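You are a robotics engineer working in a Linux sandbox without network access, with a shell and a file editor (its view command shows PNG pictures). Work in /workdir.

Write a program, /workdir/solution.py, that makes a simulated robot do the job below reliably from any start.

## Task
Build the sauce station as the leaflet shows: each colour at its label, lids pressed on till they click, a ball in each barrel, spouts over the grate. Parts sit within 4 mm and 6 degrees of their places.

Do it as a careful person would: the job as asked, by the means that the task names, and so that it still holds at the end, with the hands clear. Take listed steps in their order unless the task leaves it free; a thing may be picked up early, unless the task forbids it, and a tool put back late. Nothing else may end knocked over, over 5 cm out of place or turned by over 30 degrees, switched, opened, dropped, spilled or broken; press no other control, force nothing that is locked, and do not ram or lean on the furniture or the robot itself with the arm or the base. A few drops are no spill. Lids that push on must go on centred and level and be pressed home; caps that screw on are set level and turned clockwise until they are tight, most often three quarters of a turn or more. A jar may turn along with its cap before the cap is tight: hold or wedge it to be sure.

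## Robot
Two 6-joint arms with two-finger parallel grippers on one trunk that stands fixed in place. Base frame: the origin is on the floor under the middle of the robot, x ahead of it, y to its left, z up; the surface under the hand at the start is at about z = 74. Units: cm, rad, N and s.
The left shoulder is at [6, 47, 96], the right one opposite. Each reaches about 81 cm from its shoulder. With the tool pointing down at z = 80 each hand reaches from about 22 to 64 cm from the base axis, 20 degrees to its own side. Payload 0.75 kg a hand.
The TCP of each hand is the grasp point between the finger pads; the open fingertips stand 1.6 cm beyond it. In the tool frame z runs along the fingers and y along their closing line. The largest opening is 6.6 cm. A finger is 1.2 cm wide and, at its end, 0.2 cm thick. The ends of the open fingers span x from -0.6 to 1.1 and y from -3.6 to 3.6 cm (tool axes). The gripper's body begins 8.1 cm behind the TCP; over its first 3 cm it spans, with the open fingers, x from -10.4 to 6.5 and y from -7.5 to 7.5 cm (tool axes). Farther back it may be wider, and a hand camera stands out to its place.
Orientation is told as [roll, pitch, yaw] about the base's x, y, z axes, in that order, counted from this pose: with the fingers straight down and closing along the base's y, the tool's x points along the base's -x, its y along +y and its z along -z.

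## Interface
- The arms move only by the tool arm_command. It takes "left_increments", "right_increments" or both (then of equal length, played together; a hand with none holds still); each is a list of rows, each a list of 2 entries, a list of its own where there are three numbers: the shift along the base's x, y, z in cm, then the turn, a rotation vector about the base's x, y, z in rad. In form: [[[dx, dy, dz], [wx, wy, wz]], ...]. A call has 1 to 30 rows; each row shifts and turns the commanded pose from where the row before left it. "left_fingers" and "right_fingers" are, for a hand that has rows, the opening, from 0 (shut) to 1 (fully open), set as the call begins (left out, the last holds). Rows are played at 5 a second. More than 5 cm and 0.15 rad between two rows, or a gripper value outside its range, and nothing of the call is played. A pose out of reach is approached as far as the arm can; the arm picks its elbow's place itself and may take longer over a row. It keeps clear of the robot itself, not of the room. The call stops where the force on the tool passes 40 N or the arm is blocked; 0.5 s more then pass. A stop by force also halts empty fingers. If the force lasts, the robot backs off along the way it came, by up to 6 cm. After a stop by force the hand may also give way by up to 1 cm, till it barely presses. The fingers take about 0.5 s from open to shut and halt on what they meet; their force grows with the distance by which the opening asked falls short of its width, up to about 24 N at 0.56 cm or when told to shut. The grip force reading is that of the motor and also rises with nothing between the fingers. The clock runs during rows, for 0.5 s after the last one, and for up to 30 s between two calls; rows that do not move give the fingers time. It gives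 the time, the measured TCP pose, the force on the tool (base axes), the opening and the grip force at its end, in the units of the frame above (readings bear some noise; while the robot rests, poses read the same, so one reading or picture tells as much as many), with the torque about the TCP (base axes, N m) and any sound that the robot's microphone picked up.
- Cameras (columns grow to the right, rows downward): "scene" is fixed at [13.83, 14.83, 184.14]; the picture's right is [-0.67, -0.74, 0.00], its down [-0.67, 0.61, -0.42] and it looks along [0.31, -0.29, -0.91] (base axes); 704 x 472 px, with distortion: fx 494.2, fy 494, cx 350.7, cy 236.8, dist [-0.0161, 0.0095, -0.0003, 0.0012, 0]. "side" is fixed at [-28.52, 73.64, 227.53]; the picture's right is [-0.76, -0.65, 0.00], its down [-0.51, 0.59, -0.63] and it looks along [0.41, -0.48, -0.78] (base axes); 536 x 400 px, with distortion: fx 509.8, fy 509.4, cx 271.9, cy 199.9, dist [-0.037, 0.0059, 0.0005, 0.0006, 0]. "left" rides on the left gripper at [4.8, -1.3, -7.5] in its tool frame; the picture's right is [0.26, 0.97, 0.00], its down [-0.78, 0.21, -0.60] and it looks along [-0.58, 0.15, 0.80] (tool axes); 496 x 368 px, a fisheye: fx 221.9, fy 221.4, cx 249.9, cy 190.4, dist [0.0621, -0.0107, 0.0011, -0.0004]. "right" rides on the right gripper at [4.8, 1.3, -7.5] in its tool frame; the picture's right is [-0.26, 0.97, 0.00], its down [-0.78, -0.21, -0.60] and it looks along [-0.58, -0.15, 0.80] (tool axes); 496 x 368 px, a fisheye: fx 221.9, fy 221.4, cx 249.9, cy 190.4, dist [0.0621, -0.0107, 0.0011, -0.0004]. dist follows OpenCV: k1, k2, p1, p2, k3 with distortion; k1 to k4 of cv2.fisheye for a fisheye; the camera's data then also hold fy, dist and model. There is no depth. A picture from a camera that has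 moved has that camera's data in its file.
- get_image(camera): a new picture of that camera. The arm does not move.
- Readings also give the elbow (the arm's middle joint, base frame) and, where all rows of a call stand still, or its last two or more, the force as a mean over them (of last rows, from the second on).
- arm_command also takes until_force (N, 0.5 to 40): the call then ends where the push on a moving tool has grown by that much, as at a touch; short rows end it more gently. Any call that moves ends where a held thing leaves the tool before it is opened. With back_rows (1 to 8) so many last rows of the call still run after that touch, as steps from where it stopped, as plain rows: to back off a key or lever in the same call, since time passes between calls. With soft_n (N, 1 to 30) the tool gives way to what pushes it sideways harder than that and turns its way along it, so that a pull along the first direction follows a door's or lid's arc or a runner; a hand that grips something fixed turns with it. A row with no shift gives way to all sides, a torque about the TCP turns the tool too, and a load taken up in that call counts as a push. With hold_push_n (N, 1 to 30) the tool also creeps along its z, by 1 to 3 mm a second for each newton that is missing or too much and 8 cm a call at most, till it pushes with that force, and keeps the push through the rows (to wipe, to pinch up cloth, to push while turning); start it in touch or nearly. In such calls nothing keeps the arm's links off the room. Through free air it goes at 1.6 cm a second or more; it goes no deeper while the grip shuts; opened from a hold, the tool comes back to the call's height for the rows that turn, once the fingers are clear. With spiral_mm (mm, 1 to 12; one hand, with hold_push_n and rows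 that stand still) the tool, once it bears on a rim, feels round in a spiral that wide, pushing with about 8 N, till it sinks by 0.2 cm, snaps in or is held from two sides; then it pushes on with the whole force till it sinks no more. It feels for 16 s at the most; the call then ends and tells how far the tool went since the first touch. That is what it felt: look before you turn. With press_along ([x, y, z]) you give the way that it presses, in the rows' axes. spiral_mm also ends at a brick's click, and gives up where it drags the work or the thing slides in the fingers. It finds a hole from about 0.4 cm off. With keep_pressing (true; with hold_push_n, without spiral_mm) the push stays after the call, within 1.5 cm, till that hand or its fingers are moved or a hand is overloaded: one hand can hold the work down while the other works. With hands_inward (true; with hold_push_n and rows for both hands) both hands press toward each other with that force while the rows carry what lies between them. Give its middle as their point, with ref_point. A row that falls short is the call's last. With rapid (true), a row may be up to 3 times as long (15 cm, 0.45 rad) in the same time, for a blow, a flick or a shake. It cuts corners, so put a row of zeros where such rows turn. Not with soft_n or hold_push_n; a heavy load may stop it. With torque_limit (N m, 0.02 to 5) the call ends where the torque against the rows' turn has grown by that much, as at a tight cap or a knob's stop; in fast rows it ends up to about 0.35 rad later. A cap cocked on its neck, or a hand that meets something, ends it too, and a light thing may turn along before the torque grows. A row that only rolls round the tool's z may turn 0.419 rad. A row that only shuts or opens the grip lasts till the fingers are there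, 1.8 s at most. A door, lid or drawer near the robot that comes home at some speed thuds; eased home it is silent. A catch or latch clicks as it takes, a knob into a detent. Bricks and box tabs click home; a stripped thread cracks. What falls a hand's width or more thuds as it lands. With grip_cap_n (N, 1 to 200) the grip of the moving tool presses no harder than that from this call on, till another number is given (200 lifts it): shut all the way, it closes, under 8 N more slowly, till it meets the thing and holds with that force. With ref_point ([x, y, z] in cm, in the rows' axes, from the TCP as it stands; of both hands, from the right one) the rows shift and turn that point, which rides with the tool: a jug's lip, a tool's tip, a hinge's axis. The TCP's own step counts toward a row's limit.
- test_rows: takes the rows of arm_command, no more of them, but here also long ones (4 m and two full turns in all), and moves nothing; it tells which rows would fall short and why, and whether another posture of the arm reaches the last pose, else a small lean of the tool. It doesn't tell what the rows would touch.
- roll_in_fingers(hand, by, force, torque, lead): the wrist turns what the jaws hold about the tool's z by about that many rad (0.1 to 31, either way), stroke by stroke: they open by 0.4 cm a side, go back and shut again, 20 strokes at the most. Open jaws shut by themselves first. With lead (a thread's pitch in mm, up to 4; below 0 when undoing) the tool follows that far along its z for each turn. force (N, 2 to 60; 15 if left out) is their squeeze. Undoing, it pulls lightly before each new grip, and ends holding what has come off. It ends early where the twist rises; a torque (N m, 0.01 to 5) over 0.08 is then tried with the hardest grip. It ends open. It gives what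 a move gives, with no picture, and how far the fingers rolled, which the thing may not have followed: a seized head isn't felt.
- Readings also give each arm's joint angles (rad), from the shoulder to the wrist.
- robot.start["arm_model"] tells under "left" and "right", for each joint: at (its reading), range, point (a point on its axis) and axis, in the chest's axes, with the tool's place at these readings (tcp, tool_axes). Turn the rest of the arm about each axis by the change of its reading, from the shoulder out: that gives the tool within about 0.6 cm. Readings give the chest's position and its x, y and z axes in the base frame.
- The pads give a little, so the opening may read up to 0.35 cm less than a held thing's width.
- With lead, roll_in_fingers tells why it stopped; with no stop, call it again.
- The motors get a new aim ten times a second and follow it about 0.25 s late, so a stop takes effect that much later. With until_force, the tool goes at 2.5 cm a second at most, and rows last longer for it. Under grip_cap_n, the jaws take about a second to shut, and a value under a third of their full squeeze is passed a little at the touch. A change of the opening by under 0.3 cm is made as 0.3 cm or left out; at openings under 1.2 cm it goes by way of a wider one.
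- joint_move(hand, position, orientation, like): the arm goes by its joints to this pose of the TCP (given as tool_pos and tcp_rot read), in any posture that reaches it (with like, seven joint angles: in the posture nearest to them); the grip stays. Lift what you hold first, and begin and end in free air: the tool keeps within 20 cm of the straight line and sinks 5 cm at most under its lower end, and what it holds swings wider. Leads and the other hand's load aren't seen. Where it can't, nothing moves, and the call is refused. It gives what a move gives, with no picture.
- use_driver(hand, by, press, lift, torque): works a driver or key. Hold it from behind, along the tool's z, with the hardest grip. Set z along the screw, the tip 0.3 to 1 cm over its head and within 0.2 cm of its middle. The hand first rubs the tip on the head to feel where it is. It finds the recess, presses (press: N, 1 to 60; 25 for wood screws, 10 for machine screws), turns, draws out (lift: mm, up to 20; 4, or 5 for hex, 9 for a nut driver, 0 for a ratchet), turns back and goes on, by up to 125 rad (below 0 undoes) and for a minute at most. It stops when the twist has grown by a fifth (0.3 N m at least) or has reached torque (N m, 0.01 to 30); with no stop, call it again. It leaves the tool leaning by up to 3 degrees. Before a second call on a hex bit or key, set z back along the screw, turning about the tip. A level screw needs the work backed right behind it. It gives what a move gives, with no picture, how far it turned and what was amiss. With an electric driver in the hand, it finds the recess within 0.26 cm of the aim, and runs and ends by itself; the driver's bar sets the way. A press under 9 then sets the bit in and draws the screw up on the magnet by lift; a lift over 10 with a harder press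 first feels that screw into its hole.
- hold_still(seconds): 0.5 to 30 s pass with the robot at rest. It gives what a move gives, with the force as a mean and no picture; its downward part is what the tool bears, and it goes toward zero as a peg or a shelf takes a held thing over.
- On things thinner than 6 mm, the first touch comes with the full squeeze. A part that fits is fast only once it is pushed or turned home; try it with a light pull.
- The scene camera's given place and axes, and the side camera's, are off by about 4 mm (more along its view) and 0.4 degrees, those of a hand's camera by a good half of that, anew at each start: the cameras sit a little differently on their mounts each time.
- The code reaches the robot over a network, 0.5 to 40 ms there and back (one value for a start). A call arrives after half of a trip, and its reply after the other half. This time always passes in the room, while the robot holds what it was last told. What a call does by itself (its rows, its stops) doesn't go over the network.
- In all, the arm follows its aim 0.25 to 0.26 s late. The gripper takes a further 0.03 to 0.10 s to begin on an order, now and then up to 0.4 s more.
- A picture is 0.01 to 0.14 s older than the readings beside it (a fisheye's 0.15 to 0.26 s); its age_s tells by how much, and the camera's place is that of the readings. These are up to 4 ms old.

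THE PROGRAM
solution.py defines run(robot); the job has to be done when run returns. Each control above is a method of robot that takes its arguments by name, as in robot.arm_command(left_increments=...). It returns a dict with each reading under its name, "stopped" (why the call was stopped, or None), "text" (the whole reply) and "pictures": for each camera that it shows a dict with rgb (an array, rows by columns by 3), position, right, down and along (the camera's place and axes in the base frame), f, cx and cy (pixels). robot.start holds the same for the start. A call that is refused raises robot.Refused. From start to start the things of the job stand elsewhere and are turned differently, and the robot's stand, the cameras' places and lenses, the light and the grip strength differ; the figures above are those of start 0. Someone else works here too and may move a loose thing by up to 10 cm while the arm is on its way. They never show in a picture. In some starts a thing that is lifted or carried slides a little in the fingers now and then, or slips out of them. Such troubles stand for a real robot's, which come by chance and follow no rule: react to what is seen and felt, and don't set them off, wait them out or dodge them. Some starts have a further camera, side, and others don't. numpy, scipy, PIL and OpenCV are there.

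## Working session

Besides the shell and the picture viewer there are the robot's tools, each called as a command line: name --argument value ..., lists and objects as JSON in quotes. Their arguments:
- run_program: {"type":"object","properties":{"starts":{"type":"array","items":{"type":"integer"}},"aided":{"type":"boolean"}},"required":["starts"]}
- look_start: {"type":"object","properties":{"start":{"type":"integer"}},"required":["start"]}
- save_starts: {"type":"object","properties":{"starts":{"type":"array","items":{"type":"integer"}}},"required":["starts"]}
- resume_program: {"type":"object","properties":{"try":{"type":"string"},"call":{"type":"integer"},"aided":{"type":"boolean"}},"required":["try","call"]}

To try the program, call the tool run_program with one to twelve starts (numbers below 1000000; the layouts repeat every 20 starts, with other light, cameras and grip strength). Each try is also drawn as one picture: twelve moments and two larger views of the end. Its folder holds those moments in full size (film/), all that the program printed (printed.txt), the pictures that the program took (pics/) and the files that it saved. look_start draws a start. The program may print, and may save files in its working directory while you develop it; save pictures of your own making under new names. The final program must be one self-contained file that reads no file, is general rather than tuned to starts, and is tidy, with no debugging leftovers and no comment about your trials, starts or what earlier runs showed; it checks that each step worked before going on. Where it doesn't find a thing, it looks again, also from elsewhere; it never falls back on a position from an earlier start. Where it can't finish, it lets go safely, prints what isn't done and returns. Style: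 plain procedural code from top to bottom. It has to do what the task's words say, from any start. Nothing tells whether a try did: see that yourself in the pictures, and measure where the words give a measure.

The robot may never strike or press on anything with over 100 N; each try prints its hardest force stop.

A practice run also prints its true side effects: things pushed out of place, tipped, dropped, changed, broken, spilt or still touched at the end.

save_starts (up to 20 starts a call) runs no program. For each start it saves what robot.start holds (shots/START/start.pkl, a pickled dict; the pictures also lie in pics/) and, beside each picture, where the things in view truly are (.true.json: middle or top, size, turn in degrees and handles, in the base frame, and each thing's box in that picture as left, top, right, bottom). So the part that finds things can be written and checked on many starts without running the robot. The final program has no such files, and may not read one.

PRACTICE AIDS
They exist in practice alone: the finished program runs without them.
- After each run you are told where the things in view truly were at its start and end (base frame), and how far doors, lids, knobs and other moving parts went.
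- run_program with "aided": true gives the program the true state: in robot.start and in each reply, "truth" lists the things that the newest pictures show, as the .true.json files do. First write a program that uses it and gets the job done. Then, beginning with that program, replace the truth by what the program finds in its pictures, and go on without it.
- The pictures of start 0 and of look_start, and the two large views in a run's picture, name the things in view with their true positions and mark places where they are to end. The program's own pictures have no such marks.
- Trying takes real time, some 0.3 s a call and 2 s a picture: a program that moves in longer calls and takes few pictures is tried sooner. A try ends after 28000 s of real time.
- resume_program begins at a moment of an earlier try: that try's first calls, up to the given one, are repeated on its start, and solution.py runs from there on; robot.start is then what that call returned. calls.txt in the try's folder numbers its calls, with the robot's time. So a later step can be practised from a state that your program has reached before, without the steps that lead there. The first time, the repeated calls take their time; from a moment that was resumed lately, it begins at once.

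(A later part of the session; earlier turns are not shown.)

```bash
cd /workdir && cat src/e_motion.py && cat src/g_plan.py
```

```text
# ---------------------------------------------------------------- moving

# A joint rests off its aim by: a bias, a share of its load, and friction that grows with the load.
LAG_GUESS = 1e-3 * np.array([[0, 0, 2.3, 0], [3, 2.8, 7, 1.7], [1, 1.3, 3, 1.2],
                             [0, 0, 2.3, 0], [0, 2, 2.5, 0], [0, 0, 2.3, 0]])
LAG_DOUBT = 1e-3 * np.array([[2, 0, 2, 0], [5, 1, 4, 0.6], [4, 1, 3, 0.8],
                             [3, 8, 2, 3], [3, 5, 2, 2], [3, 8, 2, 3]])
STIFFNESS = np.array([150.0, 270.0, 300.0, 85.0, 140.0, 13.0])


class Mishap(Exception):
    """A step did not go as planned."""


def expect(condition, trouble):
    if not condition:
        raise Mishap(trouble)


def joint_torques(hand, joints, point, force):
    """What a force at a point of the hand does to each joint, in N m."""
    _, points, axes = forward(hand, joints)
    return np.cross(axes, point - points) @ force / 100


def lag_terms(hand, joints, way):
    tool, points, axes = forward(hand, joints)
    load = np.zeros(6)
    for joint_count, weight, middle in ((2, 8, (points[1] + 2 * points[2]) / 3), (3, 7, (points[2] + points[3]) / 2),
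                                        (6, 8, apply(tool, (-1, 0, -12)))):
        load[:joint_count] -= weight / 100 * np.cross(axes, middle - points)[:joint_count, 2]
    return np.c_[np.ones(6), load, -way, -way * abs(load)]


def expected_lag(hand, joints, way):
    return (lag_terms(hand, joints, way) * ARMS[hand]["lag"]).sum(1)


def learn_lag(hand, way, distance):
    arm = ARMS[hand]
    arm["lag cov"][:, 0, 0] += (3e-4 + 1e-4 * min(distance, 20)) ** 2
    terms = lag_terms(hand, arm["joints"], way)
    for j in np.nonzero(way)[0]:
        link = arm["lag cov"][j] @ terms[j]
        gain = link / (terms[j] @ link + 4e-3 ** 2)
        surprise = arm["joints"][j] - arm["aim"][j] - terms[j] @ arm["lag"][j]
        arm["lag"][j] += gain * np.clip(surprise, -0.015, 0.015)
        arm["lag cov"][j] -= np.outer(gain, link)


def joints_for(hand, tool):
    """The readings at which the tool truly has this pose; None where the arm cannot work."""
    joints = backward(hand, tool @ inverse(NODES[hand]["pose"]))
    if joints is None:
        return None
    joints = joints - NODES[hand + " joints"]["pose"]
    return joints if (joints > JOINT_LOW).all() and (joints < JOINT_HIGH).all() else None


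def posture(hand, tool):
    joints = joints_for(hand, tool)
    expect(joints is not None, "a pose is out of reach")
    return joints


def straight_path(hand, start, goal, step):
    """Joint angles along a straight line of the tool."""
    shift, turn = goal[:3, 3] - start[:3, 3], turn_between(start, goal)
    count = int(np.ceil(max(np.linalg.norm(shift), 30 * np.linalg.norm(turn), 1e-6) / step))
    return [posture(hand, pose(start[:3, 3] + part * shift, Rotation.from_rotvec(part * turn).as_matrix() @ start[:3, :3]))
            for part in np.arange(1, count + 1) / count]


def swing_path(start, goal, step=3.0):
    """Joint angles on a straight line of the joints, eased at both ends."""
    count = 1 + int(np.linalg.norm((goal - start) * [60, 50, 40, 25, 25, 25]) * 1.3 / step)
    parts = np.arange(1, count + 1) / count
    return [start + (goal - start) * (part - 0.8 * np.sin(2 * np.pi * part) / (2 * np.pi)) for part in parts]


def sync(robot, hand):
    """Gives the arm a known aim where it stands, from which later rows are counted."""
    arm = ARMS[hand]
    arm["aim"] = arm["joints"] - expected_lag(hand, arm["joints"], np.zeros(6))
    tool = forward(hand, arm["aim"])[0]
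    try:
        take_readings(robot.joint_move(hand=hand, position=tool[:3, 3].tolist(),
                                       orientation=Rotation.from_matrix(tool[:3, :3] @ TOOL_DOWN).as_euler("xyz").tolist(),
                                       like=np.insert(arm["aim"] * JOINT_SIGNS[hand], 2, 0).tolist()))
    except robot.Refused:
        note("sync refused")  #dev
        arm["aim"] = arm["joints"]
    renew_slack(hand, 20)


def play(robot, hand, aims, width=None, rest=2):
    """Sends the joints' aims as rows of the tool."""
    arm, rows = ARMS[hand], []
    last = forward(hand, arm["aim"])[0]
    for aim in aims:
        tool = forward(hand, aim)[0]
        shift, turn = tool[:3, 3] - last[:3, 3], turn_between(last, tool)
        count = 1 + int(max(np.linalg.norm(shift) / 4.9, np.linalg.norm(turn) / 0.145))
        rows += [[(shift / count).tolist(), (turn / count).tolist()]] * count
        last, arm["aim"] = tool, aim
    rows += [[[0, 0, 0], [0, 0, 0]]] * rest
    fingers = {} if width is None else {hand + "_fingers": float(np.clip(width / FULL_WIDTH, 0, 1))}
    for first in range(0, len(rows), 30):
        reply = robot.arm_command(**{hand + "_increments": rows[first:first + 30]}, **fingers)
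        take_readings(reply)
        if reply["stopped"]:
            for each in HANDS:
                sync(robot, each)
            raise Mishap(reply["stopped"])


def follow(robot, hand, path, width=None, free=True):
    """Leads the joints along a path, each aim set off by the lag that is expected there."""
    arm = ARMS[hand]
    before, last, way, aims = arm["joints"], arm["joints"], np.zeros(6), []
    lag = arm["joints"] - arm["aim"]
    for joints in path:
        moving = abs(joints - last) > 4e-4
        way, last = np.where(moving, np.sign(joints - last), way), np.where(moving, joints, last)
        aims.append(joints - np.where(way != 0, expected_lag(hand, joints, way), lag))
    play(robot, hand, aims, width)
    distance = 40 * np.linalg.norm(arm["joints"] - before)
    renew_slack(hand, distance)
    if free:
        steps = np.diff([before] + list(path), axis=0)
        last_run = (steps * np.cumprod((steps * way > -1e-5)[::-1], axis=0)[::-1]).sum(0) + arm["joints"] - path[-1]
        learn_lag(hand, way * (last_run * way > 1e-3), distance)


def glide(robot, hand, goal, step=1.5, width=None, free=True):
    follow(robot, hand, straight_path(hand, where(hand), goal, step), width, free)


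def settle(robot, hand, goal, point, across, upright=0.3):
    """Brings a point that rides with the tool to where the goal puts it; the joints with little friction do the last of it."""
    for _ in range(5):
        spot, joints = apply(where(hand), point), ARMS[hand]["joints"]
        miss = apply(goal, point) - spot
        if np.hypot(*miss[:2]) > 0.45 or abs(miss[2]) > upright or np.linalg.norm(turn_between(where(hand), goal)) > 0.03:
            glide(robot, hand, goal, 0.6)
        elif np.hypot(*miss[:2]) > across:
            _, points, axes = forward(hand, joints)
            moves = np.cross(axes, spot - points)[:, :2] * np.array([[1], [0], [0], [1], [1], [0]])
            follow(robot, hand, [joints + moves @ np.linalg.solve(moves.T @ moves + 4 * np.eye(2), miss[:2])])
        else:
            return


# ---------------------------------------------------------------- planning

# Where a part is held: the height on the part, the depth along the fingers, and the part's width there.
GRIPS = {"grate": (1.3, 1.05, 2 * GRATE_Y), "jar": (8.4, 0.3, 2 * JAR_R), "lid": (1.2, 0.9, 2 * LID_R),
         "barrel": (11.4, 0.9, 2 * NECK_R), "ball": (BALL_R, 1.3, 2 * BALL_R),
         "spring": (3.6, 0.6, 2 * (COIL_R + WIRE_R)), "plunger": (8.5, 0.7, 2 * HEAD_R)}
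ROD_GRIP, FINGER_MIDDLE = (5.8, 0.9, 2 * ROD_R), 0.3
TILTS, AROUND = np.radians(np.arange(0, 56, 5)), np.radians(np.arange(0, 360, 10))
SIDE_TILTS = np.radians(np.r_[-110:-39:10, 40:111:10])
# The leaflet behind the pump tray and the wall beside it, in that tray's frame.
SHAPES["surroundings"] = shape([line((0, 0, 0), (0, 0, 1), 1)], [((-20, 24, 0), (25, 55, 12)), ((-20, 28, 0), (25, 55, 32)),
                                                                ((29, -15, 0), (60, 55, 99))])


def true_pose(hand, joints):
    return forward(hand, joints + NODES[hand + " joints"]["pose"])[0] @ NODES[hand]["pose"]


def loaded_balls(hand, postures, width=None, loaded=True):
    """For each posture the arm, the gripper and what it carries, as balls."""
    balls = np.array([robot_balls(hand, joints, width) for joints in postures])
    for name in carried(hand) if loaded else ():
        edges = SHAPES[NODES[name]["kind"]]["edges"][::4]
        load = [np.c_[apply(true_pose(hand, joints) @ NODES[name]["pose"], edges[:, :3]), edges[:, 6]] for joints in postures]
        balls = np.concatenate([balls, load], 1)
    return balls


def clearances(hand, postures, width=None, partner=None, loaded=True):
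    """For each obstacle, how near each posture comes to it; partner holds the other arm's postures."""
    balls = loaded_balls(hand, postures, width, loaded)
    middles, sizes, held = balls[..., :3], balls[..., 3], in_hand()
    gaps = {"table": (middles[..., 2] - sizes).min(1) - where("table")[2, 3] - TRAY_FLOOR}
    solids = [(name, NODES[name]["kind"], name) for name in things() if name not in held]
    for name, kind, frame in solids + [("surroundings", "surroundings", "pump tray")]:
        gaps[name] = (distance_to(kind, apply(inverse(where(frame)), middles)) - sizes).min(1)
    others = loaded_balls(OTHER[hand], partner or [ARMS[OTHER[hand]]["joints"]]).reshape(-1, 4)
    gaps[OTHER[hand]] = np.array([(cdist(row[:, :3], others[:, :3]) - row[:, 3:] - others[:, 3]).min() for row in balls]) - 2
    return gaps


def least(gaps):
    return np.min(list(gaps.values()), 0)


def strain(joints):
    """A cost that grows as the arm nears the ends of its range."""
    room = np.minimum(joints - JOINT_LOW, JOINT_HIGH - joints)
    return 2 * (np.maximum(1 - room / (0.3, 0.2, 0.35, 0.5, 0.35, 0.5), 0) ** 2).sum() + 0.25 * joints[3] ** 2


def raised(hand, joints, height):
    """The posture with the tool higher, and drawn in where the arm would not reach."""
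    tool = true_pose(hand, joints)
    inward = unit((SHOULDER[hand] - tool[:3, 3]) * (1, 1, 0))
    for back in np.linspace(0, 5, 26) ** 2:
        higher = joints_for(hand, shifted(tool, back * inward + (0, 0, height)))
        if higher is not None:
            return higher
    return joints


def rise(robot, hand, height, width=None):
    parts = np.linspace(0, height, int(height) + 2)[1:]
    follow(robot, hand, [raised(hand, ARMS[hand]["joints"], part) for part in parts], width, free=False)


def route(hand, goal, width):
    """A path of the joints to a posture: up, across and down, as low as leaves room all the way."""
    start, best = ARMS[hand]["joints"], (-np.inf, None)
    ends = least(clearances(hand, [start, goal], width))
    for up, down in sorted(product((0, 4, 8, 13, 20), repeat=2), key=sum):
        first, last = raised(hand, start, up) if up else start, raised(hand, goal, down) if down else goal
        path = (swing_path(start, first, 2.2) if up else []) + swing_path(first, last)
        path += swing_path(last, goal, 2.2) if down else []
        places = np.array([forward(hand, joints)[0][:3, 3] for joints in path])
        aside = [np.linalg.norm((places - forward(hand, end)[0][:3, 3])[:, :2], axis=1) for end in (start, goal)]
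        wanted = np.minimum(np.minimum(ends[0] + 0.3 * aside[0], ends[1] + 0.3 * aside[1]), 3) - 0.25
        spare = (least(clearances(hand, path, width)) - wanted).min()
        if spare > best[0]:
            best = (spare, path)
        if spare > 0:
            break
    if best[0] < 0: note("tight route", hand, best[0], ends, {k: round(float(v.min()), 1) for k, v in clearances(hand, best[1], width).items() if v.min() < 1})  #dev
    return best[1]


def travel(robot, hand, goal, width=None):
    widest = None if width is None else max(width, ARMS[hand]["width"])
    follow(robot, hand, route(hand, goal, widest), width)


def home(hand):
    return joints_for(hand, pose(SHOULDER[hand] + (24, 3 * np.sign(SHOULDER[hand][1]), 10), tool_turn(0, 0.1)))


def has_fallen(name):
    """Whether a part lies on its side, or did so when it was taken."""
    return lies(TAKEN_FROM[name] if NODES[name]["parent"] in HANDS else where(name))


def by_rod(name):
    """Whether this is a plunger that has to be held by its rod: when it lies, the spout bars the way to its head."""
    return NODES[name]["kind"] == "plunger" and has_fallen(name)


def grip_of(name):
    return ROD_GRIP if by_rod(name) else GRIPS[NODES[name]["kind"]]


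def grip_on(name, tilt, azimuth, along=0.0):
    """The tool's pose in a part's frame."""
    height, depth, _ = grip_of(name)
    turn = tool_turn(azimuth, tilt)
    return pose((along, 0, height) - turn @ (FINGER_MIDDLE, 0, depth), turn)


def opening(name, room):
    return min(grip_of(name)[2] + 2 * room, FULL_WIDTH)


def posture_costs(hand, tools, width, lifts, any_way_round=False):
    """How awkward each tool pose is, with the way up from it; infinite where it cannot be had."""
    costs, postures, owners = np.full(len(tools), np.inf), [], []
    for index, tool in enumerate(tools):
        aside = wrap(np.arctan2(-tool[0, 1], tool[1, 1]) - bearing(hand, tool[:3, 3]))
        if abs(aside) >= 1.9 and not any_way_round:
            continue
        column = [joints_for(hand, shifted(tool, (0, 0, lift))) for lift in lifts]
        if all(joints is not None for joints in column):
            costs[index] = max(map(strain, column)) + 0.6 * min(abs(aside), 1.9) ** 2
            postures, owners = postures + column[:2], owners + [index] * 2
    if postures:
        gaps = clearances(hand, postures, width, [home(OTHER[hand])], loaded=False)
        crowding = sum(3 * np.maximum(1.4 - gap, 0) ** 2 * (0.3 if name == "table" else 1) for name, gap in gaps.items())
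        np.add.at(costs, owners, np.where(least(gaps) < 0.02, np.inf, crowding) * np.tile((1, 0.3), len(owners) // 2))
    return costs


def plan_grip(hand, name, goal, headroom):
    """The grip, in the part's frame, that suits both the part's place and its goal; with its cost."""
    kind, here, fallen = NODES[name]["kind"], where(name), has_fallen(name)
    tilts = SIDE_TILTS[abs(SIDE_TILTS) > 1.1 * by_rod(name)] if fallen else TILTS
    if kind == "grate":
        ways, around = np.array(list(product(TILTS - 0.35, np.linspace(-6, 6, 11)))), (0, np.pi)
    else:
        ways, around = np.c_[tilts, 0 * tilts], AROUND
    grips = [grip_on(name, tilt, azimuth, along * np.cos(azimuth)) for tilt, along in ways for azimuth in around]
    picks, places = (posture_costs(hand, frame @ grips, opening(name, room), (0, 2.5, lift), fallen).reshape(len(ways), -1)
                     for frame, room, lift in ((here, 0.8, 5), (goal, 0.4, headroom)))
    if kind == "plunger" and not fallen:
        costs = picks + places + np.where(abs(np.sin(AROUND)) < 0.6, np.inf, 2 * np.cos(AROUND) ** 2)
    else:
        costs = picks if kind == "ball" else picks + places.min(1, keepdims=True)
    costs += ((abs(ways) - (0.4 * (kind not in ("grate", "ball")), 0)) ** 2 @ (12 if kind == "ball" else 2, 0.15))[:, None]
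    return grips[costs.argmin()], costs.min()


def eye_pose(hand, target, azimuth, down, distance):
    """The tool pose from which the hand's camera looks at a point from below the fingertips."""
    turn, ray = tool_turn(azimuth, 1.08 - down), spin(2, azimuth) @ (np.cos(down), 0, -np.sin(down))
    return pose(target - distance * ray - turn @ NODES[hand + " camera"]["pose"][:3, 3], turn)


def viewpoint(hand, points, down, distance, azimuth=None, partner=None):
    """The posture that best shows these points, from about so steeply, so far and in this direction."""
    target, options = points.mean(0), []
    azimuth = bearing(hand, target) if azimuth is None else azimuth
    for aside, steeper, farther in product(np.radians(np.arange(-60, 61, 15)), (-0.17, 0, 0.17, 0.35), (0, 4, 8, 14, 22)):
        way = bearing(hand, target) + aside
        tool = eye_pose(hand, target, way, down + steeper, distance + farther)
        joints = joints_for(hand, tool)
        if joints is not None:
            options.append((strain(joints) + 1.5 * wrap(way - azimuth) ** 2 + 8 * steeper ** 2 + 0.15 * farther, joints, tool))
    if not options:
        return None
    options.sort(key=lambda option: option[0])
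    partner = (partner or []) + [ARMS[OTHER[hand]]["joints"]]
    gaps = least(clearances(hand, [joints for _, joints, _ in options], FULL_WIDTH, partner))
    screen, best = robot_balls(OTHER[hand], partner[0]), (np.inf, None)
    for (cost, joints, tool), gap in zip(options, gaps):
        cost += 0.5 * max(3 - gap, 0) ** 2
        if gap > 1.2 and cost < best[0]:
            eye = apply(tool, NODES[hand + " camera"]["pose"][:3, 3])
            cost += 6 * (~unblocked(eye, points, np.full(len(points), ""), screen)).mean()
            best = min(best, (cost, joints), key=lambda pair: pair[0])
    return best[1]


def show(robot, hand, points, down, distance, azimuth=None, partner=None):
    """Takes a picture of these points from a good place; None if there is none."""
    joints = viewpoint(hand, points, down, distance, azimuth, partner)
    if joints is None:
        note("no viewpoint", hand)  #dev
        return None
    travel(robot, hand, joints, FULL_WIDTH)
    return look(robot, hand)


def overhead(hand, point):
    """The posture that has the hand's camera straight over a point and a free sight of it; None if there is none."""
    mount, options = NODES[hand + " camera"]["pose"], []
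    balls = hand_balls(hand, FULL_WIDTH)
    ahead = balls[balls[:, 2] > mount[2, 3] + 1]
    for tilt, roll, height in product(1.2 * TILTS, np.radians(np.arange(-150, 151, 15)), (11, 14)):
        turn = tool_turn(bearing(hand, point), tilt) @ spin(2, roll)
        joints = joints_for(hand, pose(point + (0, 0, height) - turn @ mount[:3, 3], turn))
        askew = np.pi - lean_of(turn @ mount[:3, :3])
        free_sight = (np.hypot(*turn[:2] @ (ahead[:, :3] - mount[:3, 3]).T) > ahead[:, 3] + 0.7).all()
        if joints is not None and askew < 0.68 and free_sight:
            options.append((strain(joints) + 3 * askew ** 2 + 0.2 * roll ** 2 + 0.2 * height, joints))
    gaps = least(clearances(hand, [joints for _, joints in options], FULL_WIDTH)) if options else []
    return min((option for option, gap in zip(options, gaps) if gap > 1.2), key=lambda option: option[0], default=(0, None))[1]


def overview(robot):
    """A picture of the scene camera with both hands out of the way."""
    for hand in HANDS:
        travel(robot, hand, home(hand))
    return photograph(robot, "scene")
```

```bash
cd /workdir && cat src/f_search.py
```

```text
# ---------------------------------------------------------------- finding things

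COLOURS = {"brown": (0.2, 0.1), "yellow": (0.13, 0.3), "red": (0.5, -0.03)}
STANDING = {"station": spread(0.4, 0, 0, 2), "jar tray": spread(0.4, 0, 0, 2), "pump tray": spread(0.4, 0, 0, 2),
            "grate": spread(0.3, 0.03, 0.1, 1.5), "jar": spread(0.3, 0.03, 0.2, 0), "lid": spread(0.3, 0.03, 0.3, 0),
            "barrel": spread(0.2, 0.03, 1.5, 0), "ball": spread(0.2, 0.05, 0, 0), "spring": spread(0.2, 0.04, 0.3, 15),
            "plunger": spread(0.2, 0.05, 2, 4)}
LEAST_MATCH = {"station": 0.4, "jar tray": 0.4, "pump tray": 0.35, "grate": 0.36, "jar": 0.42, "lid": 0.42,
               "barrel": 0.4, "ball": 0.28, "spring": 0.3, "plunger": 0.4}
# How a part that has fallen over may lie, flat or propped up: the slope of its axis and its turn about that axis.
LYING = {"jar": [(0, 0)], "barrel": [(0.063, 0), (0.42, 0)], "spring": [(0, 0), (0, np.pi)],
         "plunger": [(0.14, 0.165), (0.14, np.pi - 0.165), (0.5, 0.5), (0.5, np.pi - 0.5)]}
FURNITURE = ("station", "jar tray", "pump tray")
YAW_STEPS = {"station": np.arange(0, 360, 8), "jar tray": np.arange(-120, -59, 5), "pump tray": np.arange(-120, -59, 5),
             "grate": np.arange(0, 180, 6), "plunger": np.arange(0, 360, 15), "spring": np.arange(0, 360, 90)}


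def distance_to(kind, points):
    """How far points, given in a shape's frame, lie outside its solids."""
    distance = np.full(points.shape[:-1], 99.0)
    for low, high in SHAPES[kind]["boxes"]:
        out = np.maximum(low - points, points - high)
        distance = np.minimum(distance, np.linalg.norm(np.maximum(out, 0), axis=-1) + np.minimum(out.max(-1), 0))
    for x, y, r, low, high in SHAPES[kind]["cylinders"]:
        wide = np.hypot(points[..., 0] - x, points[..., 1] - y) - r
        tall = np.maximum(low - points[..., 2], points[..., 2] - high)
        outside = np.hypot(np.maximum(wide, 0), np.maximum(tall, 0))
        distance = np.minimum(distance, outside + np.minimum(np.maximum(wide, tall), 0))
    return distance


def middle_of(kind):
    return SHAPES[kind]["edges"][:, :3].mean(0)


def lies(frame):
    return lean_of(frame) > 0.8


def resting_spread(kind, frame):
    """How well the pose of a thing that has just been found is known; of a lying part the x axis is about upright."""
    return spread(0.4, 0.5, 5, 10 * (kind in YAW_STEPS)) * (0.2, 1, 1, 1, 0.4, 1) if lies(frame) else STANDING[kind]


def lying_poses(kind):
    """The poses of a part on its side, with its middle over the origin."""
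    edges, poses = SHAPES[kind]["edges"], []
    for azimuth, (slope, roll) in product(AROUND, LYING.get(kind, [])):
        turn = spin(2, azimuth) @ spin(1, np.pi / 2 - slope) @ spin(2, roll)
        poses.append(pose((*-turn[:2] @ middle_of(kind), (edges[:, 6] - edges[:, :3] @ turn[2]).max()), turn))
    return poses


def ground(places):
    """The height of the table, tray or station under each place."""
    heights = np.zeros(len(places))
    for name, low, high, height in (
            ("jar tray", (-JAR_TRAY_X, JAR_TRAY_NEAR), (JAR_TRAY_X, JAR_TRAY_FAR), TRAY_FLOOR),
            ("pump tray", (PUMP_TRAY_LEFT, PUMP_TRAY_NEAR), (PUMP_TRAY_RIGHT, PUMP_TRAY_FAR), TRAY_FLOOR),
            ("station", (-APRON_X, APRON_FRONT), (APRON_X, BLOCK_FRONT), APRON_TOP),
            ("station", (-BLOCK_X, BLOCK_FRONT), (BLOCK_X, BLOCK_BACK), BLOCK_TOP)):
        local = apply(inverse(where(name)), np.c_[places[:, :2], heights])[:, :2]
        heights[((local > low) & (local < high)).all(1)] = height
    return heights + where("table")[2, 3]


def resting_poses(name, centre, reach, step, fallen):
    """Poses in which a thing may stand round a place, or lie if it has fallen, clear of the other things."""
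    kind = NODES[name]["kind"]
    grid = np.dstack(np.meshgrid(*[np.arange(-reach, reach + step, step)] * 2)).reshape(-1, 2)
    places = grid[np.linalg.norm(grid, axis=1) <= reach] + centre[:2]
    part = kind in GRIPS
    places = np.c_[places, ground(places) if part else np.full(len(places), where("table")[2, 3])]
    for other in things() if part else ():
        if other != name and NODES[other]["kind"] in GRIPS and NODES[other]["sure"]:
            middles = apply(inverse(where(other)), places + (0, 0, middle_of(kind)[2]))
            places = places[distance_to(NODES[other]["kind"], middles) > 0.5]
    poses = [flat_pose(0, 0, 0, yaw) for yaw in np.radians(YAW_STEPS.get(kind, [0]))] + (lying_poses(kind) if fallen else [])
    frames = np.repeat(poses, len(places), 0)
    frames[:, :3, 3] += np.tile(places, (len(poses), 1))
    return frames


def new_edges(view, name):
    """The fixed camera's view with only the edges that are new since this step began, or lie where a grip was tried."""
    change, slope = (np.hypot(*np.linalg.norm(np.gradient(image, axis=(0, 1)), axis=3))
                     for image in (view["image"] - EARLIER["image"], view["image"]))
    kept = view["usable"] * ((change > 0.6 * slope) & (change > 3 * np.median(change)))
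    for frame in TRIED:
        local = inverse(where(view["camera"])) @ frame
        pixels = project(view, apply(local, outline(NODES[name]["kind"], inverse(local)[:3, 3])[0]))
        cv2.polylines(kept, pixels.astype(np.int32)[:, None], True, 1, 5)
    return unexplained(dict(view, kept=kept), name)


def rate_poses(view, name, frames, blur):
    """For many poses of a thing in the base frame: how much of its edges the picture shows."""
    camera = where(view["camera"])
    eyes = np.einsum("nji,nj->ni", frames[:, :3, :3], camera[:3, 3] - frames[:, :3, 3])
    _, sides = np.unique(np.round(unit(eyes) * 5) @ (1, 20, 400), return_inverse=True)
    scores = np.zeros(len(frames))
    for side in range(sides.max() + 1):
        eye = eyes[sides == side].mean(0)
        points, tangents, _ = own_outline(name, eye)
        if NODES[name]["kind"] == "barrel":
            # Seen from the side its rims crowd together, and count for less.
            share = np.clip(1.8 * abs(unit(eye - (0, 0, FLANGE_LOW))[2]), 0.3, 1)
            tangents = tangents * np.where(tangents[:, 2:] != 0, 1, share)
        skip, local = 1 + len(points) // 90, inverse(camera) @ frames[sides == side]
        scores[sides == side] = rate(layer(view, name), points[::skip], tangents[::skip] * skip, local, blur)
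    return np.where((frames[:, :3, 3] - camera[:3, 3]) @ camera[:3, 2] < 3, -1, scores)


def second_opinion(view, name, frames):
    """What the fixed camera's new edges add to a hand camera's match of a dropped part in these poses."""
    if name not in CHANGES or view["camera"] == "scene camera":
        return np.zeros(len(frames))
    return rate_poses(CHANGES[name], name, frames, 2.5) - 0.15


def discount(frames):
    """What counts against poses that are propped up, or in which a grip has already been tried."""
    tries = sum((np.linalg.norm(frames[..., :3, 3] - tried[:3, 3], axis=-1) < 2) & (frames[..., :3, 2] @ tried[:3, 2] > 0.9)
                for tried in TRIED)
    return 0.08 * (tries + (abs(frames[..., 2, 2] - 0.5) < 0.22))


def scan(view, name, frames, blur, count):
    """The most promising of many poses, at least a little apart."""
    scores, best = rate_poses(view, name, frames, blur) + second_opinion(view, name, frames) - discount(frames), []
    while len(best) < count and scores.max() > 0.05:
        best.append(frames[scores.argmax()])
        scores[(np.linalg.norm(frames[:, :3, 3] - best[-1][:3, 3], axis=1) < 1.3)
               & (np.einsum("nij,ij->n", frames[:, :3, :3], best[-1][:3, :3]) > 2.7)] = -1
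    return best


def match(view, name, share=0.3):
    """How well the picture shows a thing where it is believed to be; None if less than this share of it could show."""
    edges = visible_edges(view, [name]).get(name)
    frame = relative(view, name)[0]
    if edges is None or len(edges[0]) < share * min(200, len(own_outline(name, inverse(frame)[:3, 3])[0])):
        return None
    return float(rate(layer(view, name), *edges[:2], frame[None], 1.3)[0] + second_opinion(view, name, where(name)[None])[0])


def slotted(view):
    """Whether the grate's slots show; its outline alone is much like that of the empty recess."""
    along = np.arange(-11.5, 11.5, 0.1)
    points = apply(where("grate"), np.c_[along, 0 * along, np.full(len(along), PLATE_TOP)])
    seen = in_sight(view, points, np.full(len(points), "grate"))
    if seen.sum() < 60:
        return False
    grey = sample(view["image"], project(view, apply(inverse(where(view["camera"])), points[seen]))[None])[0].mean(1)
    waves = np.convolve(np.diff(grey) * np.exp(2j * np.pi * along[seen][1:]), np.ones(30) / 30, "valid")
    note("slots", np.median(abs(waves)))  #dev
    return np.median(abs(waves)) > 1.5


def slot_shift(view):
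    """How far along its length the grate is from where it is believed to be; None unless its slots show from near.

    The slots' phase gives the fraction of a pitch, and the ends of their row give the whole pitches."""
    along = np.arange(-22, 22, 0.1)
    lanes = [np.c_[SLOT_PITCH * along, 0 * along, 0 * along] + (0, y, PLATE_TOP) for y in (-1.9, 1.9, -1, -0.5, 0, 0.5, 1)]
    points = apply(where("grate"), lanes)
    pixels = project(view, apply(inverse(where(view["camera"])), points))
    scale = abs((np.gradient(pixels[4], along, axis=0) * unit(pixels[1] - pixels[0])[:, ::-1]) @ (1, -1))
    seen = in_sight(view, np.vstack(points[:2]), np.full(2 * len(along), "grate")).reshape(2, -1).all(0) & (scale > 4)
    seen, grey = np.convolve(seen, np.ones(11), "same") > 10, np.log(sample(view["image"], pixels).mean(2) + 1)
    ripple, *beside = (np.convolve(np.gradient(lane) * np.exp(2j * np.pi * along), np.ones(10), "same")
                       for lane in (grey[2:].mean(0), grey[0], grey[1]))
    depth = abs(ripple) - np.abs(beside).max(0)
    clear = seen & (scale > 12) & (depth > 0.3)
    if clear.sum() < 40:
        return None
    shifts = np.angle((np.exp(1j * np.angle(ripple)) * scale ** 2)[clear].sum() / 1j) / (2 * np.pi) + np.arange(-10, 11)
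    votes = seen * (np.clip(6 * depth / np.median(depth[clear]), 0, 2) - 1)
    scores = np.interp(shifts[:, None] + np.arange(-11, 12), along, votes).sum(1)
    return SLOT_PITCH * shifts[(scores - np.interp(abs(shifts), (0, 1, 10), (0, 0.5, 2))).argmax()]


def follow_slots(view):
    """Puts the grate where its slots say, as its outline fits almost as well when it is slid along itself."""
    for _ in range(3):
        shift = slot_shift(view) if "grate" in things() and ("grate", 1) not in BUILT else None
        if shift is None:
            return
        note("slot shift", view["camera"], shift)  #dev
        NODES["grate"]["pose"] = NODES["grate"]["pose"] @ pose((shift, 0, 0))
        if abs(shift) < 0.3:
            return
        loosen("grate", spread(0.1, 0.05, 0.5, 0.5) * min(abs(shift), 3) * (0, 1, 1, 1, 1, 1))
        view["report"].update(observe(view, ["grate"]))


def pale_disc(view, name):
    """Whether a loose ball's place shows a pale spot whose hue differs from all round it."""
    middle, hues = apply(relative(view, name)[0], (0, 0, BALL_R)), layer(view, name)["image"]
    rim = ring(view["f"] * BALL_R / np.linalg.norm(middle), 0, 16)[None, :, :2]
    inside, outside = (project(view, middle) + share * rim for share in (0.55, 1.6))
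    own = sample(hues, inside)[0].mean(0)
    return (np.percentile(np.linalg.norm(sample(hues, outside)[0] - own, axis=1), 25) > 14 and np.linalg.norm(own) < 110
            and sample(view["image"], inside).mean() > max(100, 0.88 * np.median(sample(view["image"], outside).mean(2))))


def flanged(view, name):
    """Whether a lying barrel has its flange at the end where it is believed to be; only a near picture can deny it."""
    frame = relative(view, name)[0]
    points, tangents, _ = own_outline(name, inverse(frame)[:3, 3])
    rim, shifts = np.hypot(*points[:, :2].T) > FLANGE_R - 0.1, product((-0.3, 0, 0.3), (-0.3, 0, 0.3), np.arange(-1, 1.01, 0.1))
    score = rate(view, points[rim], tangents[rim], np.array([frame @ pose(shift) for shift in shifts]), 1.3).max()
    if np.linalg.norm(apply(frame, (0, 0, FLANGE_LOW))) < 19: note("flange", np.linalg.norm(apply(frame, (0, 0, FLANGE_LOW))), score)  #dev
    return np.linalg.norm(apply(frame, (0, 0, FLANGE_LOW))) > 19 or score > 0.25


def genuine(view, name):
    """A further test for the parts that their outline alone does not give away."""
    kind = NODES[name]["kind"]
    if kind == "barrel" and lies(where(name)):
        return flanged(view, name)
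    return slotted(view) if kind == "grate" else pale_disc(view, name) if kind == "ball" else True


def shows(view, name, margin=0.0):
    return (match(view, name) or 0) > LEAST_MATCH[NODES[name]["kind"]] + margin and genuine(view, name)


def swing(name, degrees):
    """Allows for a turn of a held part about the place where it is held."""
    node = NODES[name]
    turns = np.eye(3)[:3 if node["kind"] in YAW_STEPS else 0 if node["kind"] == "ball" else 2]
    steps = np.c_[np.cross((0, 0, grip_of(name)[0]), turns), turns] * np.radians(degrees)
    FILTER["cov"][node["at"], node["at"]] += steps.T @ steps


def slip(name, share):
    """Allows that a held part has slid between the fingers and turned about their closing line."""
    node = NODES[name]
    across, closing, along = node["pose"][:3, :3]
    steps = share * np.array([np.r_[0.4 * across, 0, 0, 0], np.r_[0.5 * along, 0, 0, 0],
                              0.14 * np.r_[np.cross((0, 0, grip_of(name)[0]), closing), closing]])
    FILTER["cov"][node["at"], node["at"]] += steps.T @ steps


def unsettle(name, share=1.0):
    """Allows that a thing has been pushed."""
    if name in FURNITURE:
        loosen(name, share * spread(1.0, 0, 0, 4))
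    elif NODES[name]["parent"] in HANDS:
        loosen(name, share * spread(0.1, 0.1, 0, 7 * (NODES[name]["kind"] in YAW_STEPS)))
        swing(name, share * 2)
        slip(name, share)
    else:
        loosen(name, share * spread(0.35, 0.45, 0, 0))
        swing(name, share * 7)


def turn_to_fit(view, name):
    """Tries every turn of a standing spring or plunger about its own axis; a spout has to be of its head's colour."""
    kind, edges = NODES[name]["kind"], visible_edges(view, [name]).get(name)
    keep = edges and edges[2] >= (6 if kind == "plunger" else 0)
    if edges is None or keep.sum() < 20:
        return False
    turns = np.array([flat_pose(0, 0, 0, yaw) for yaw in np.radians(np.arange(0, 360, 3))])
    frames = relative(view, name)[0] @ turns
    scores = rate(view, edges[0][keep], edges[1][keep], frames, 1.5)
    needed = max(scores[[-1, 0, 1]].max() + 0.15, 0.35)
    if kind == "plunger" and name in HUES:
        spout = np.linspace((0, -2.5, SPOUT_Z), (0, -SPOUT_BEND, BEND_Z), 9)
        seen = chroma(sample(view["rgb"], project(view, np.array([apply(frame, spout) for frame in frames]))))
        off = np.median(np.linalg.norm(seen - np.median(HUES[name], 0), axis=2), axis=1)
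        scores *= off < min(off[0] + 0.03, 0.1)
    if scores.max() < needed:
        return False
    note("turned", name, scores.argmax() * 3, needed, scores.max())  #dev
    put(name, NODES[name]["parent"], NODES[name]["pose"] @ turns[scores.argmax()], resting_spread(kind, where(name)))
    return True


def photograph(robot, camera):
    return prepare(robot.get_image(camera=camera)["pictures"][camera], camera)


def look(robot, camera):
    """Takes a picture and fits it; a tray, the station or a held part that does not fit is sought more widely."""
    view = photograph(robot, camera)
    for name in FURNITURE:
        unsettle(name, 0.02)
    before, view["report"] = snapshot(), observe(view)
    eye = where(view["camera"])[:3, 3]
    near = [name for name in FURNITURE if np.linalg.norm(apply(where(name), middle_of(name)) - eye) < 36]
    near += [name for name in in_hand() if NODES[name]["kind"] != "ball" and (
        NODES[name]["parent"] == camera or NODES[name]["kind"] != "spring" and np.linalg.norm(where(name)[:3, 3] - eye) < 30)]
    scores = {name: match(view, name) for name in near}
    astray = [name for name, score in scores.items() if score is not None and score < LEAST_MATCH[NODES[name]["kind"]]]
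    if astray:
        plain = snapshot()
        restore(before)
        for name in astray:
            unsettle(name)
        report = observe(view)
        gain = sum((match(view, name) or 0) - score for name, score in scores.items() if score is not None)
        note("astray", camera, {name: round(scores[name], 2) for name in astray}, gain)  #dev
        if gain > 0.12 and any(shows(view, name) for name in astray):
            view["report"] = report
        else:
            restore(plain)
    follow_slots(view)
    note_hues(view)
    return view


def unexplained(view, name):
    """The view without the edges that the other things account for."""
    kept = view["kept"].copy()
    known = [other for other in things() if other != name and (NODES[other]["sure"] or other in FURNITURE)]
    for other, (points, tangents, _) in visible_edges(view, known).items():
        ends = [project(view, apply(relative(view, other)[0], points + side * tangents)) for side in (-0.5, 0.5)]
        cv2.polylines(kept, np.stack(ends, 1).round().astype(np.int32), False, 0, 2)
    return with_edges(dict(view, kept=kept), view["image"])


def has_room(name):
    """Whether a thing keeps out of its fellows and of the parts whose places are sure, and a spring out of the sockets."""
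    kind = NODES[name]["kind"]
    solids = SHAPES[kind]["cylinders"].reshape(-1, 5) if name not in FURNITURE else np.zeros((0, 5))
    core = apply(where(name), np.c_[solids[:, :2], solids[:, 3:].mean(1)])
    others = [other for other in things()
              if other != name and NODES[other]["kind"] in GRIPS and (NODES[other]["sure"] or NODES[other]["kind"] == kind)]
    return all((distance_to(NODES[other]["kind"], apply(inverse(where(other)), core)) > 0.5 * solids[:, 2]).all()
               for other in others + ["pump tray"] * (kind == "spring"))


def search(view, name, centre, reach, needed, fallen=False):
    """Looks for a thing round a place, and moves it there in the filter if it is found."""
    node, kind = NODES[name], NODES[name]["kind"]
    before = dict(node)
    view = unexplained(view, name) if kind in LYING else view
    scale = view["f"] / np.linalg.norm(where(view["camera"])[:3, 3] - centre)
    step = max(0.25, 1.5 / scale) if kind == "ball" else max(0.45, 4.0 / scale) * (1 if kind in GRIPS else 1.5)
    frames = resting_poses(name, centre, reach, step, fallen)
    blur = 1.3 if kind == "ball" and scale < 12 else 2.5 if step * scale < 6 else 4
    results = [(match(view, name) or 0, where(name))] if node["sure"] and fallen else []
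    node.update(parent=None, lost=False)
    for frame in scan(view, name, frames, blur, 24 if fallen else 10):
        node["pose"] = frame
        sigma = resting_spread(kind, frame) * [step / 0.5, step / 0.5, 1, 1, 1, 2]
        for blurs in ((min(blur, 2.5), min(blur, 2.5), 1.5), (1.5, 1.3)):
            edges = visible_edges(view, [name]).get(name)
            if edges:
                change = best_step(layer(view, name), *edges[:2], relative(view, name)[0], np.diag(sigma ** 2), blurs)
                node["pose"] = node["pose"] @ nudges(change[None])[0]
            sigma = sigma / 2
        results.append(((match(view, name, 0.55) or 0) * genuine(view, name) * has_room(name), node["pose"]))
    node.update(before)
    toll = 0.02 if kind in GRIPS and not fallen else 0.005
    score, frame = max(results, default=(0, None), key=lambda result: (
        result[0] > needed, result[0] - discount(result[1]) - toll * np.linalg.norm(result[1][:3, 3] - centre)))
    note("search", name, view["camera"], np.array(sorted([r[0] for r in results])[::-1][:4]), None if frame is None else frame[:3, 3])  #dev
    if score > needed:
        if kind == "grate" and frame[:3, 0] @ where(name)[:3, 0] < 0:
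            frame = frame @ flat_pose(0, 0, 0, np.pi)
        if name in HUES and name not in TAKEN_FROM:
            # This may be another part of the kind, so new samples of its colour have to outvote the old ones.
            HUES[name] = [np.median(HUES[name], 0)]
        put(name, "table", inverse(where("table")) @ frame, resting_spread(kind, frame))
        node["sure"] = True
    return score > needed


def is_loose(name):
    """Whether a thing is a part that is neither held nor built in."""
    return NODES[name]["kind"] in GRIPS and not any(rides_on(name, carrier) for carrier in HANDS + ("station",))


def review(view):
    """Checks the loose parts that a near picture should show, and looks round for those of which it shows nothing."""
    eye, missing, changed = where(view["camera"])[:3, 3], [], []
    for name in filter(is_loose, things()):
        if np.linalg.norm(where(name)[:3, 3] - eye) < 45 and match(view, name) is not None:
            if NODES[name]["kind"] in ("spring", "plunger") and turn_to_fit(view, name):
                changed.append(name)
            if shows(view, name):
                NODES[name]["sure"] = True
            elif (match(view, name) or 0) < (0.17 if NODES[name]["sure"] else 0.3):
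                note("missing", name, match(view, name))  #dev
                NODES[name]["sure"] = False
                missing.append(name)
    changed += [name for name in missing if search(view, name, where(name)[:3, 3], 12, LEAST_MATCH[NODES[name]["kind"]] + 0.1)]
    if changed:
        view["report"].update(observe(view, sorted(set(changed))))
        note_hues(view)


def chroma(rgb):
    """Redness and yellowness."""
    return -np.diff(rgb.astype(float)) / (rgb.sum(-1, keepdims=True) + 15)


def hue(view, name, points):
    """The chroma of those points of a thing that show; None if too few do."""
    points = apply(where(name), points)
    points = points[in_sight(view, points, np.full(len(points), name))]
    if len(points) < 5:
        return None
    return chroma(np.median(sample(view["rgb"], project(view, apply(inverse(where(view["camera"])), points))[None])[0], 0))


def note_hues(view):
    """Collects the colours of the jars, lids, plungers and labels that the picture shows."""
    for name, (found, _) in view["report"].items():
        kind, eye = NODES[name]["kind"], inverse(relative(view, name)[0])[:3, 3]
        spots = {}
        if kind == "jar":
            spots[name] = [(*(JAR_R * spin(2, angle) @ unit(eye * (1, 1, 0)))[:2], z)
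                           for angle in (-0.6, 0, 0.6) for z in (7, 7.7, 8.4, 9.1)]
        elif kind in ("lid", "plunger"):
            spots[name] = ring(2.05, LID_TOP, 16)[:, :3] if kind == "lid" else ring(0.9, HEAD_TOP, 12)[:, :3]
        elif kind == "station" and unit(eye)[1] < -0.25:
            spots = {f"label {i}": [((i - 1) * HOLE_PITCH + x, BLOCK_FRONT, z)
                                    for x in np.linspace(-2.6, 2.6, 6) for z in (4.1, 5.4)] for i in range(3)}
        for key, points in spots.items():
            seen = hue(view, name, points) if found > 0.55 and name not in TAKEN_FROM else None
            if seen is not None:
                HUES.setdefault(key, []).append(seen)


def by_colour(kind):
    """Which of three things has which colour, with allowance for the cameras' cast."""
    def misfit(names):
        off = np.array([np.median(HUES[name], 0) - usual for name, usual in zip(names, COLOURS.values()) if name in HUES])
        return ((off - 0.7 * off.mean(0)) ** 2).sum() if len(off) else 0
    return dict(zip(COLOURS, min(permutations(f"{kind} {i}" for i in range(3)), key=misfit)))


def lay_out_kit():
    """The first guess for each part is the place that its tray has for it."""
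    for i, side in enumerate((-1, 0, 1)):
        for kind, tray, x, y, lift in (
                ("ball", "jar tray", side * SEAT_PITCH, 0, 0.07), ("lid", "jar tray", side * 8.7, 8.8, 0),
                ("jar", "jar tray", side * 8.7, 19, 0), ("spring", "pump tray", 0.3 + side * 6.4, -7.5, 0),
                ("barrel", "pump tray", side * SOCKET_PITCH, 0, 0),
                ("plunger", "pump tray", side * SOCKET_PITCH, ROD_SOCKET_Y, 0)):
            put(f"{kind} {i}", tray, flat_pose(x, y, TRAY_FLOOR + lift), STANDING[kind], kind)
    put("grate", "pump tray", flat_pose(GRATE_PLACE, 3, TRAY_FLOOR, np.pi / 2), STANDING["grate"], "grate")
```

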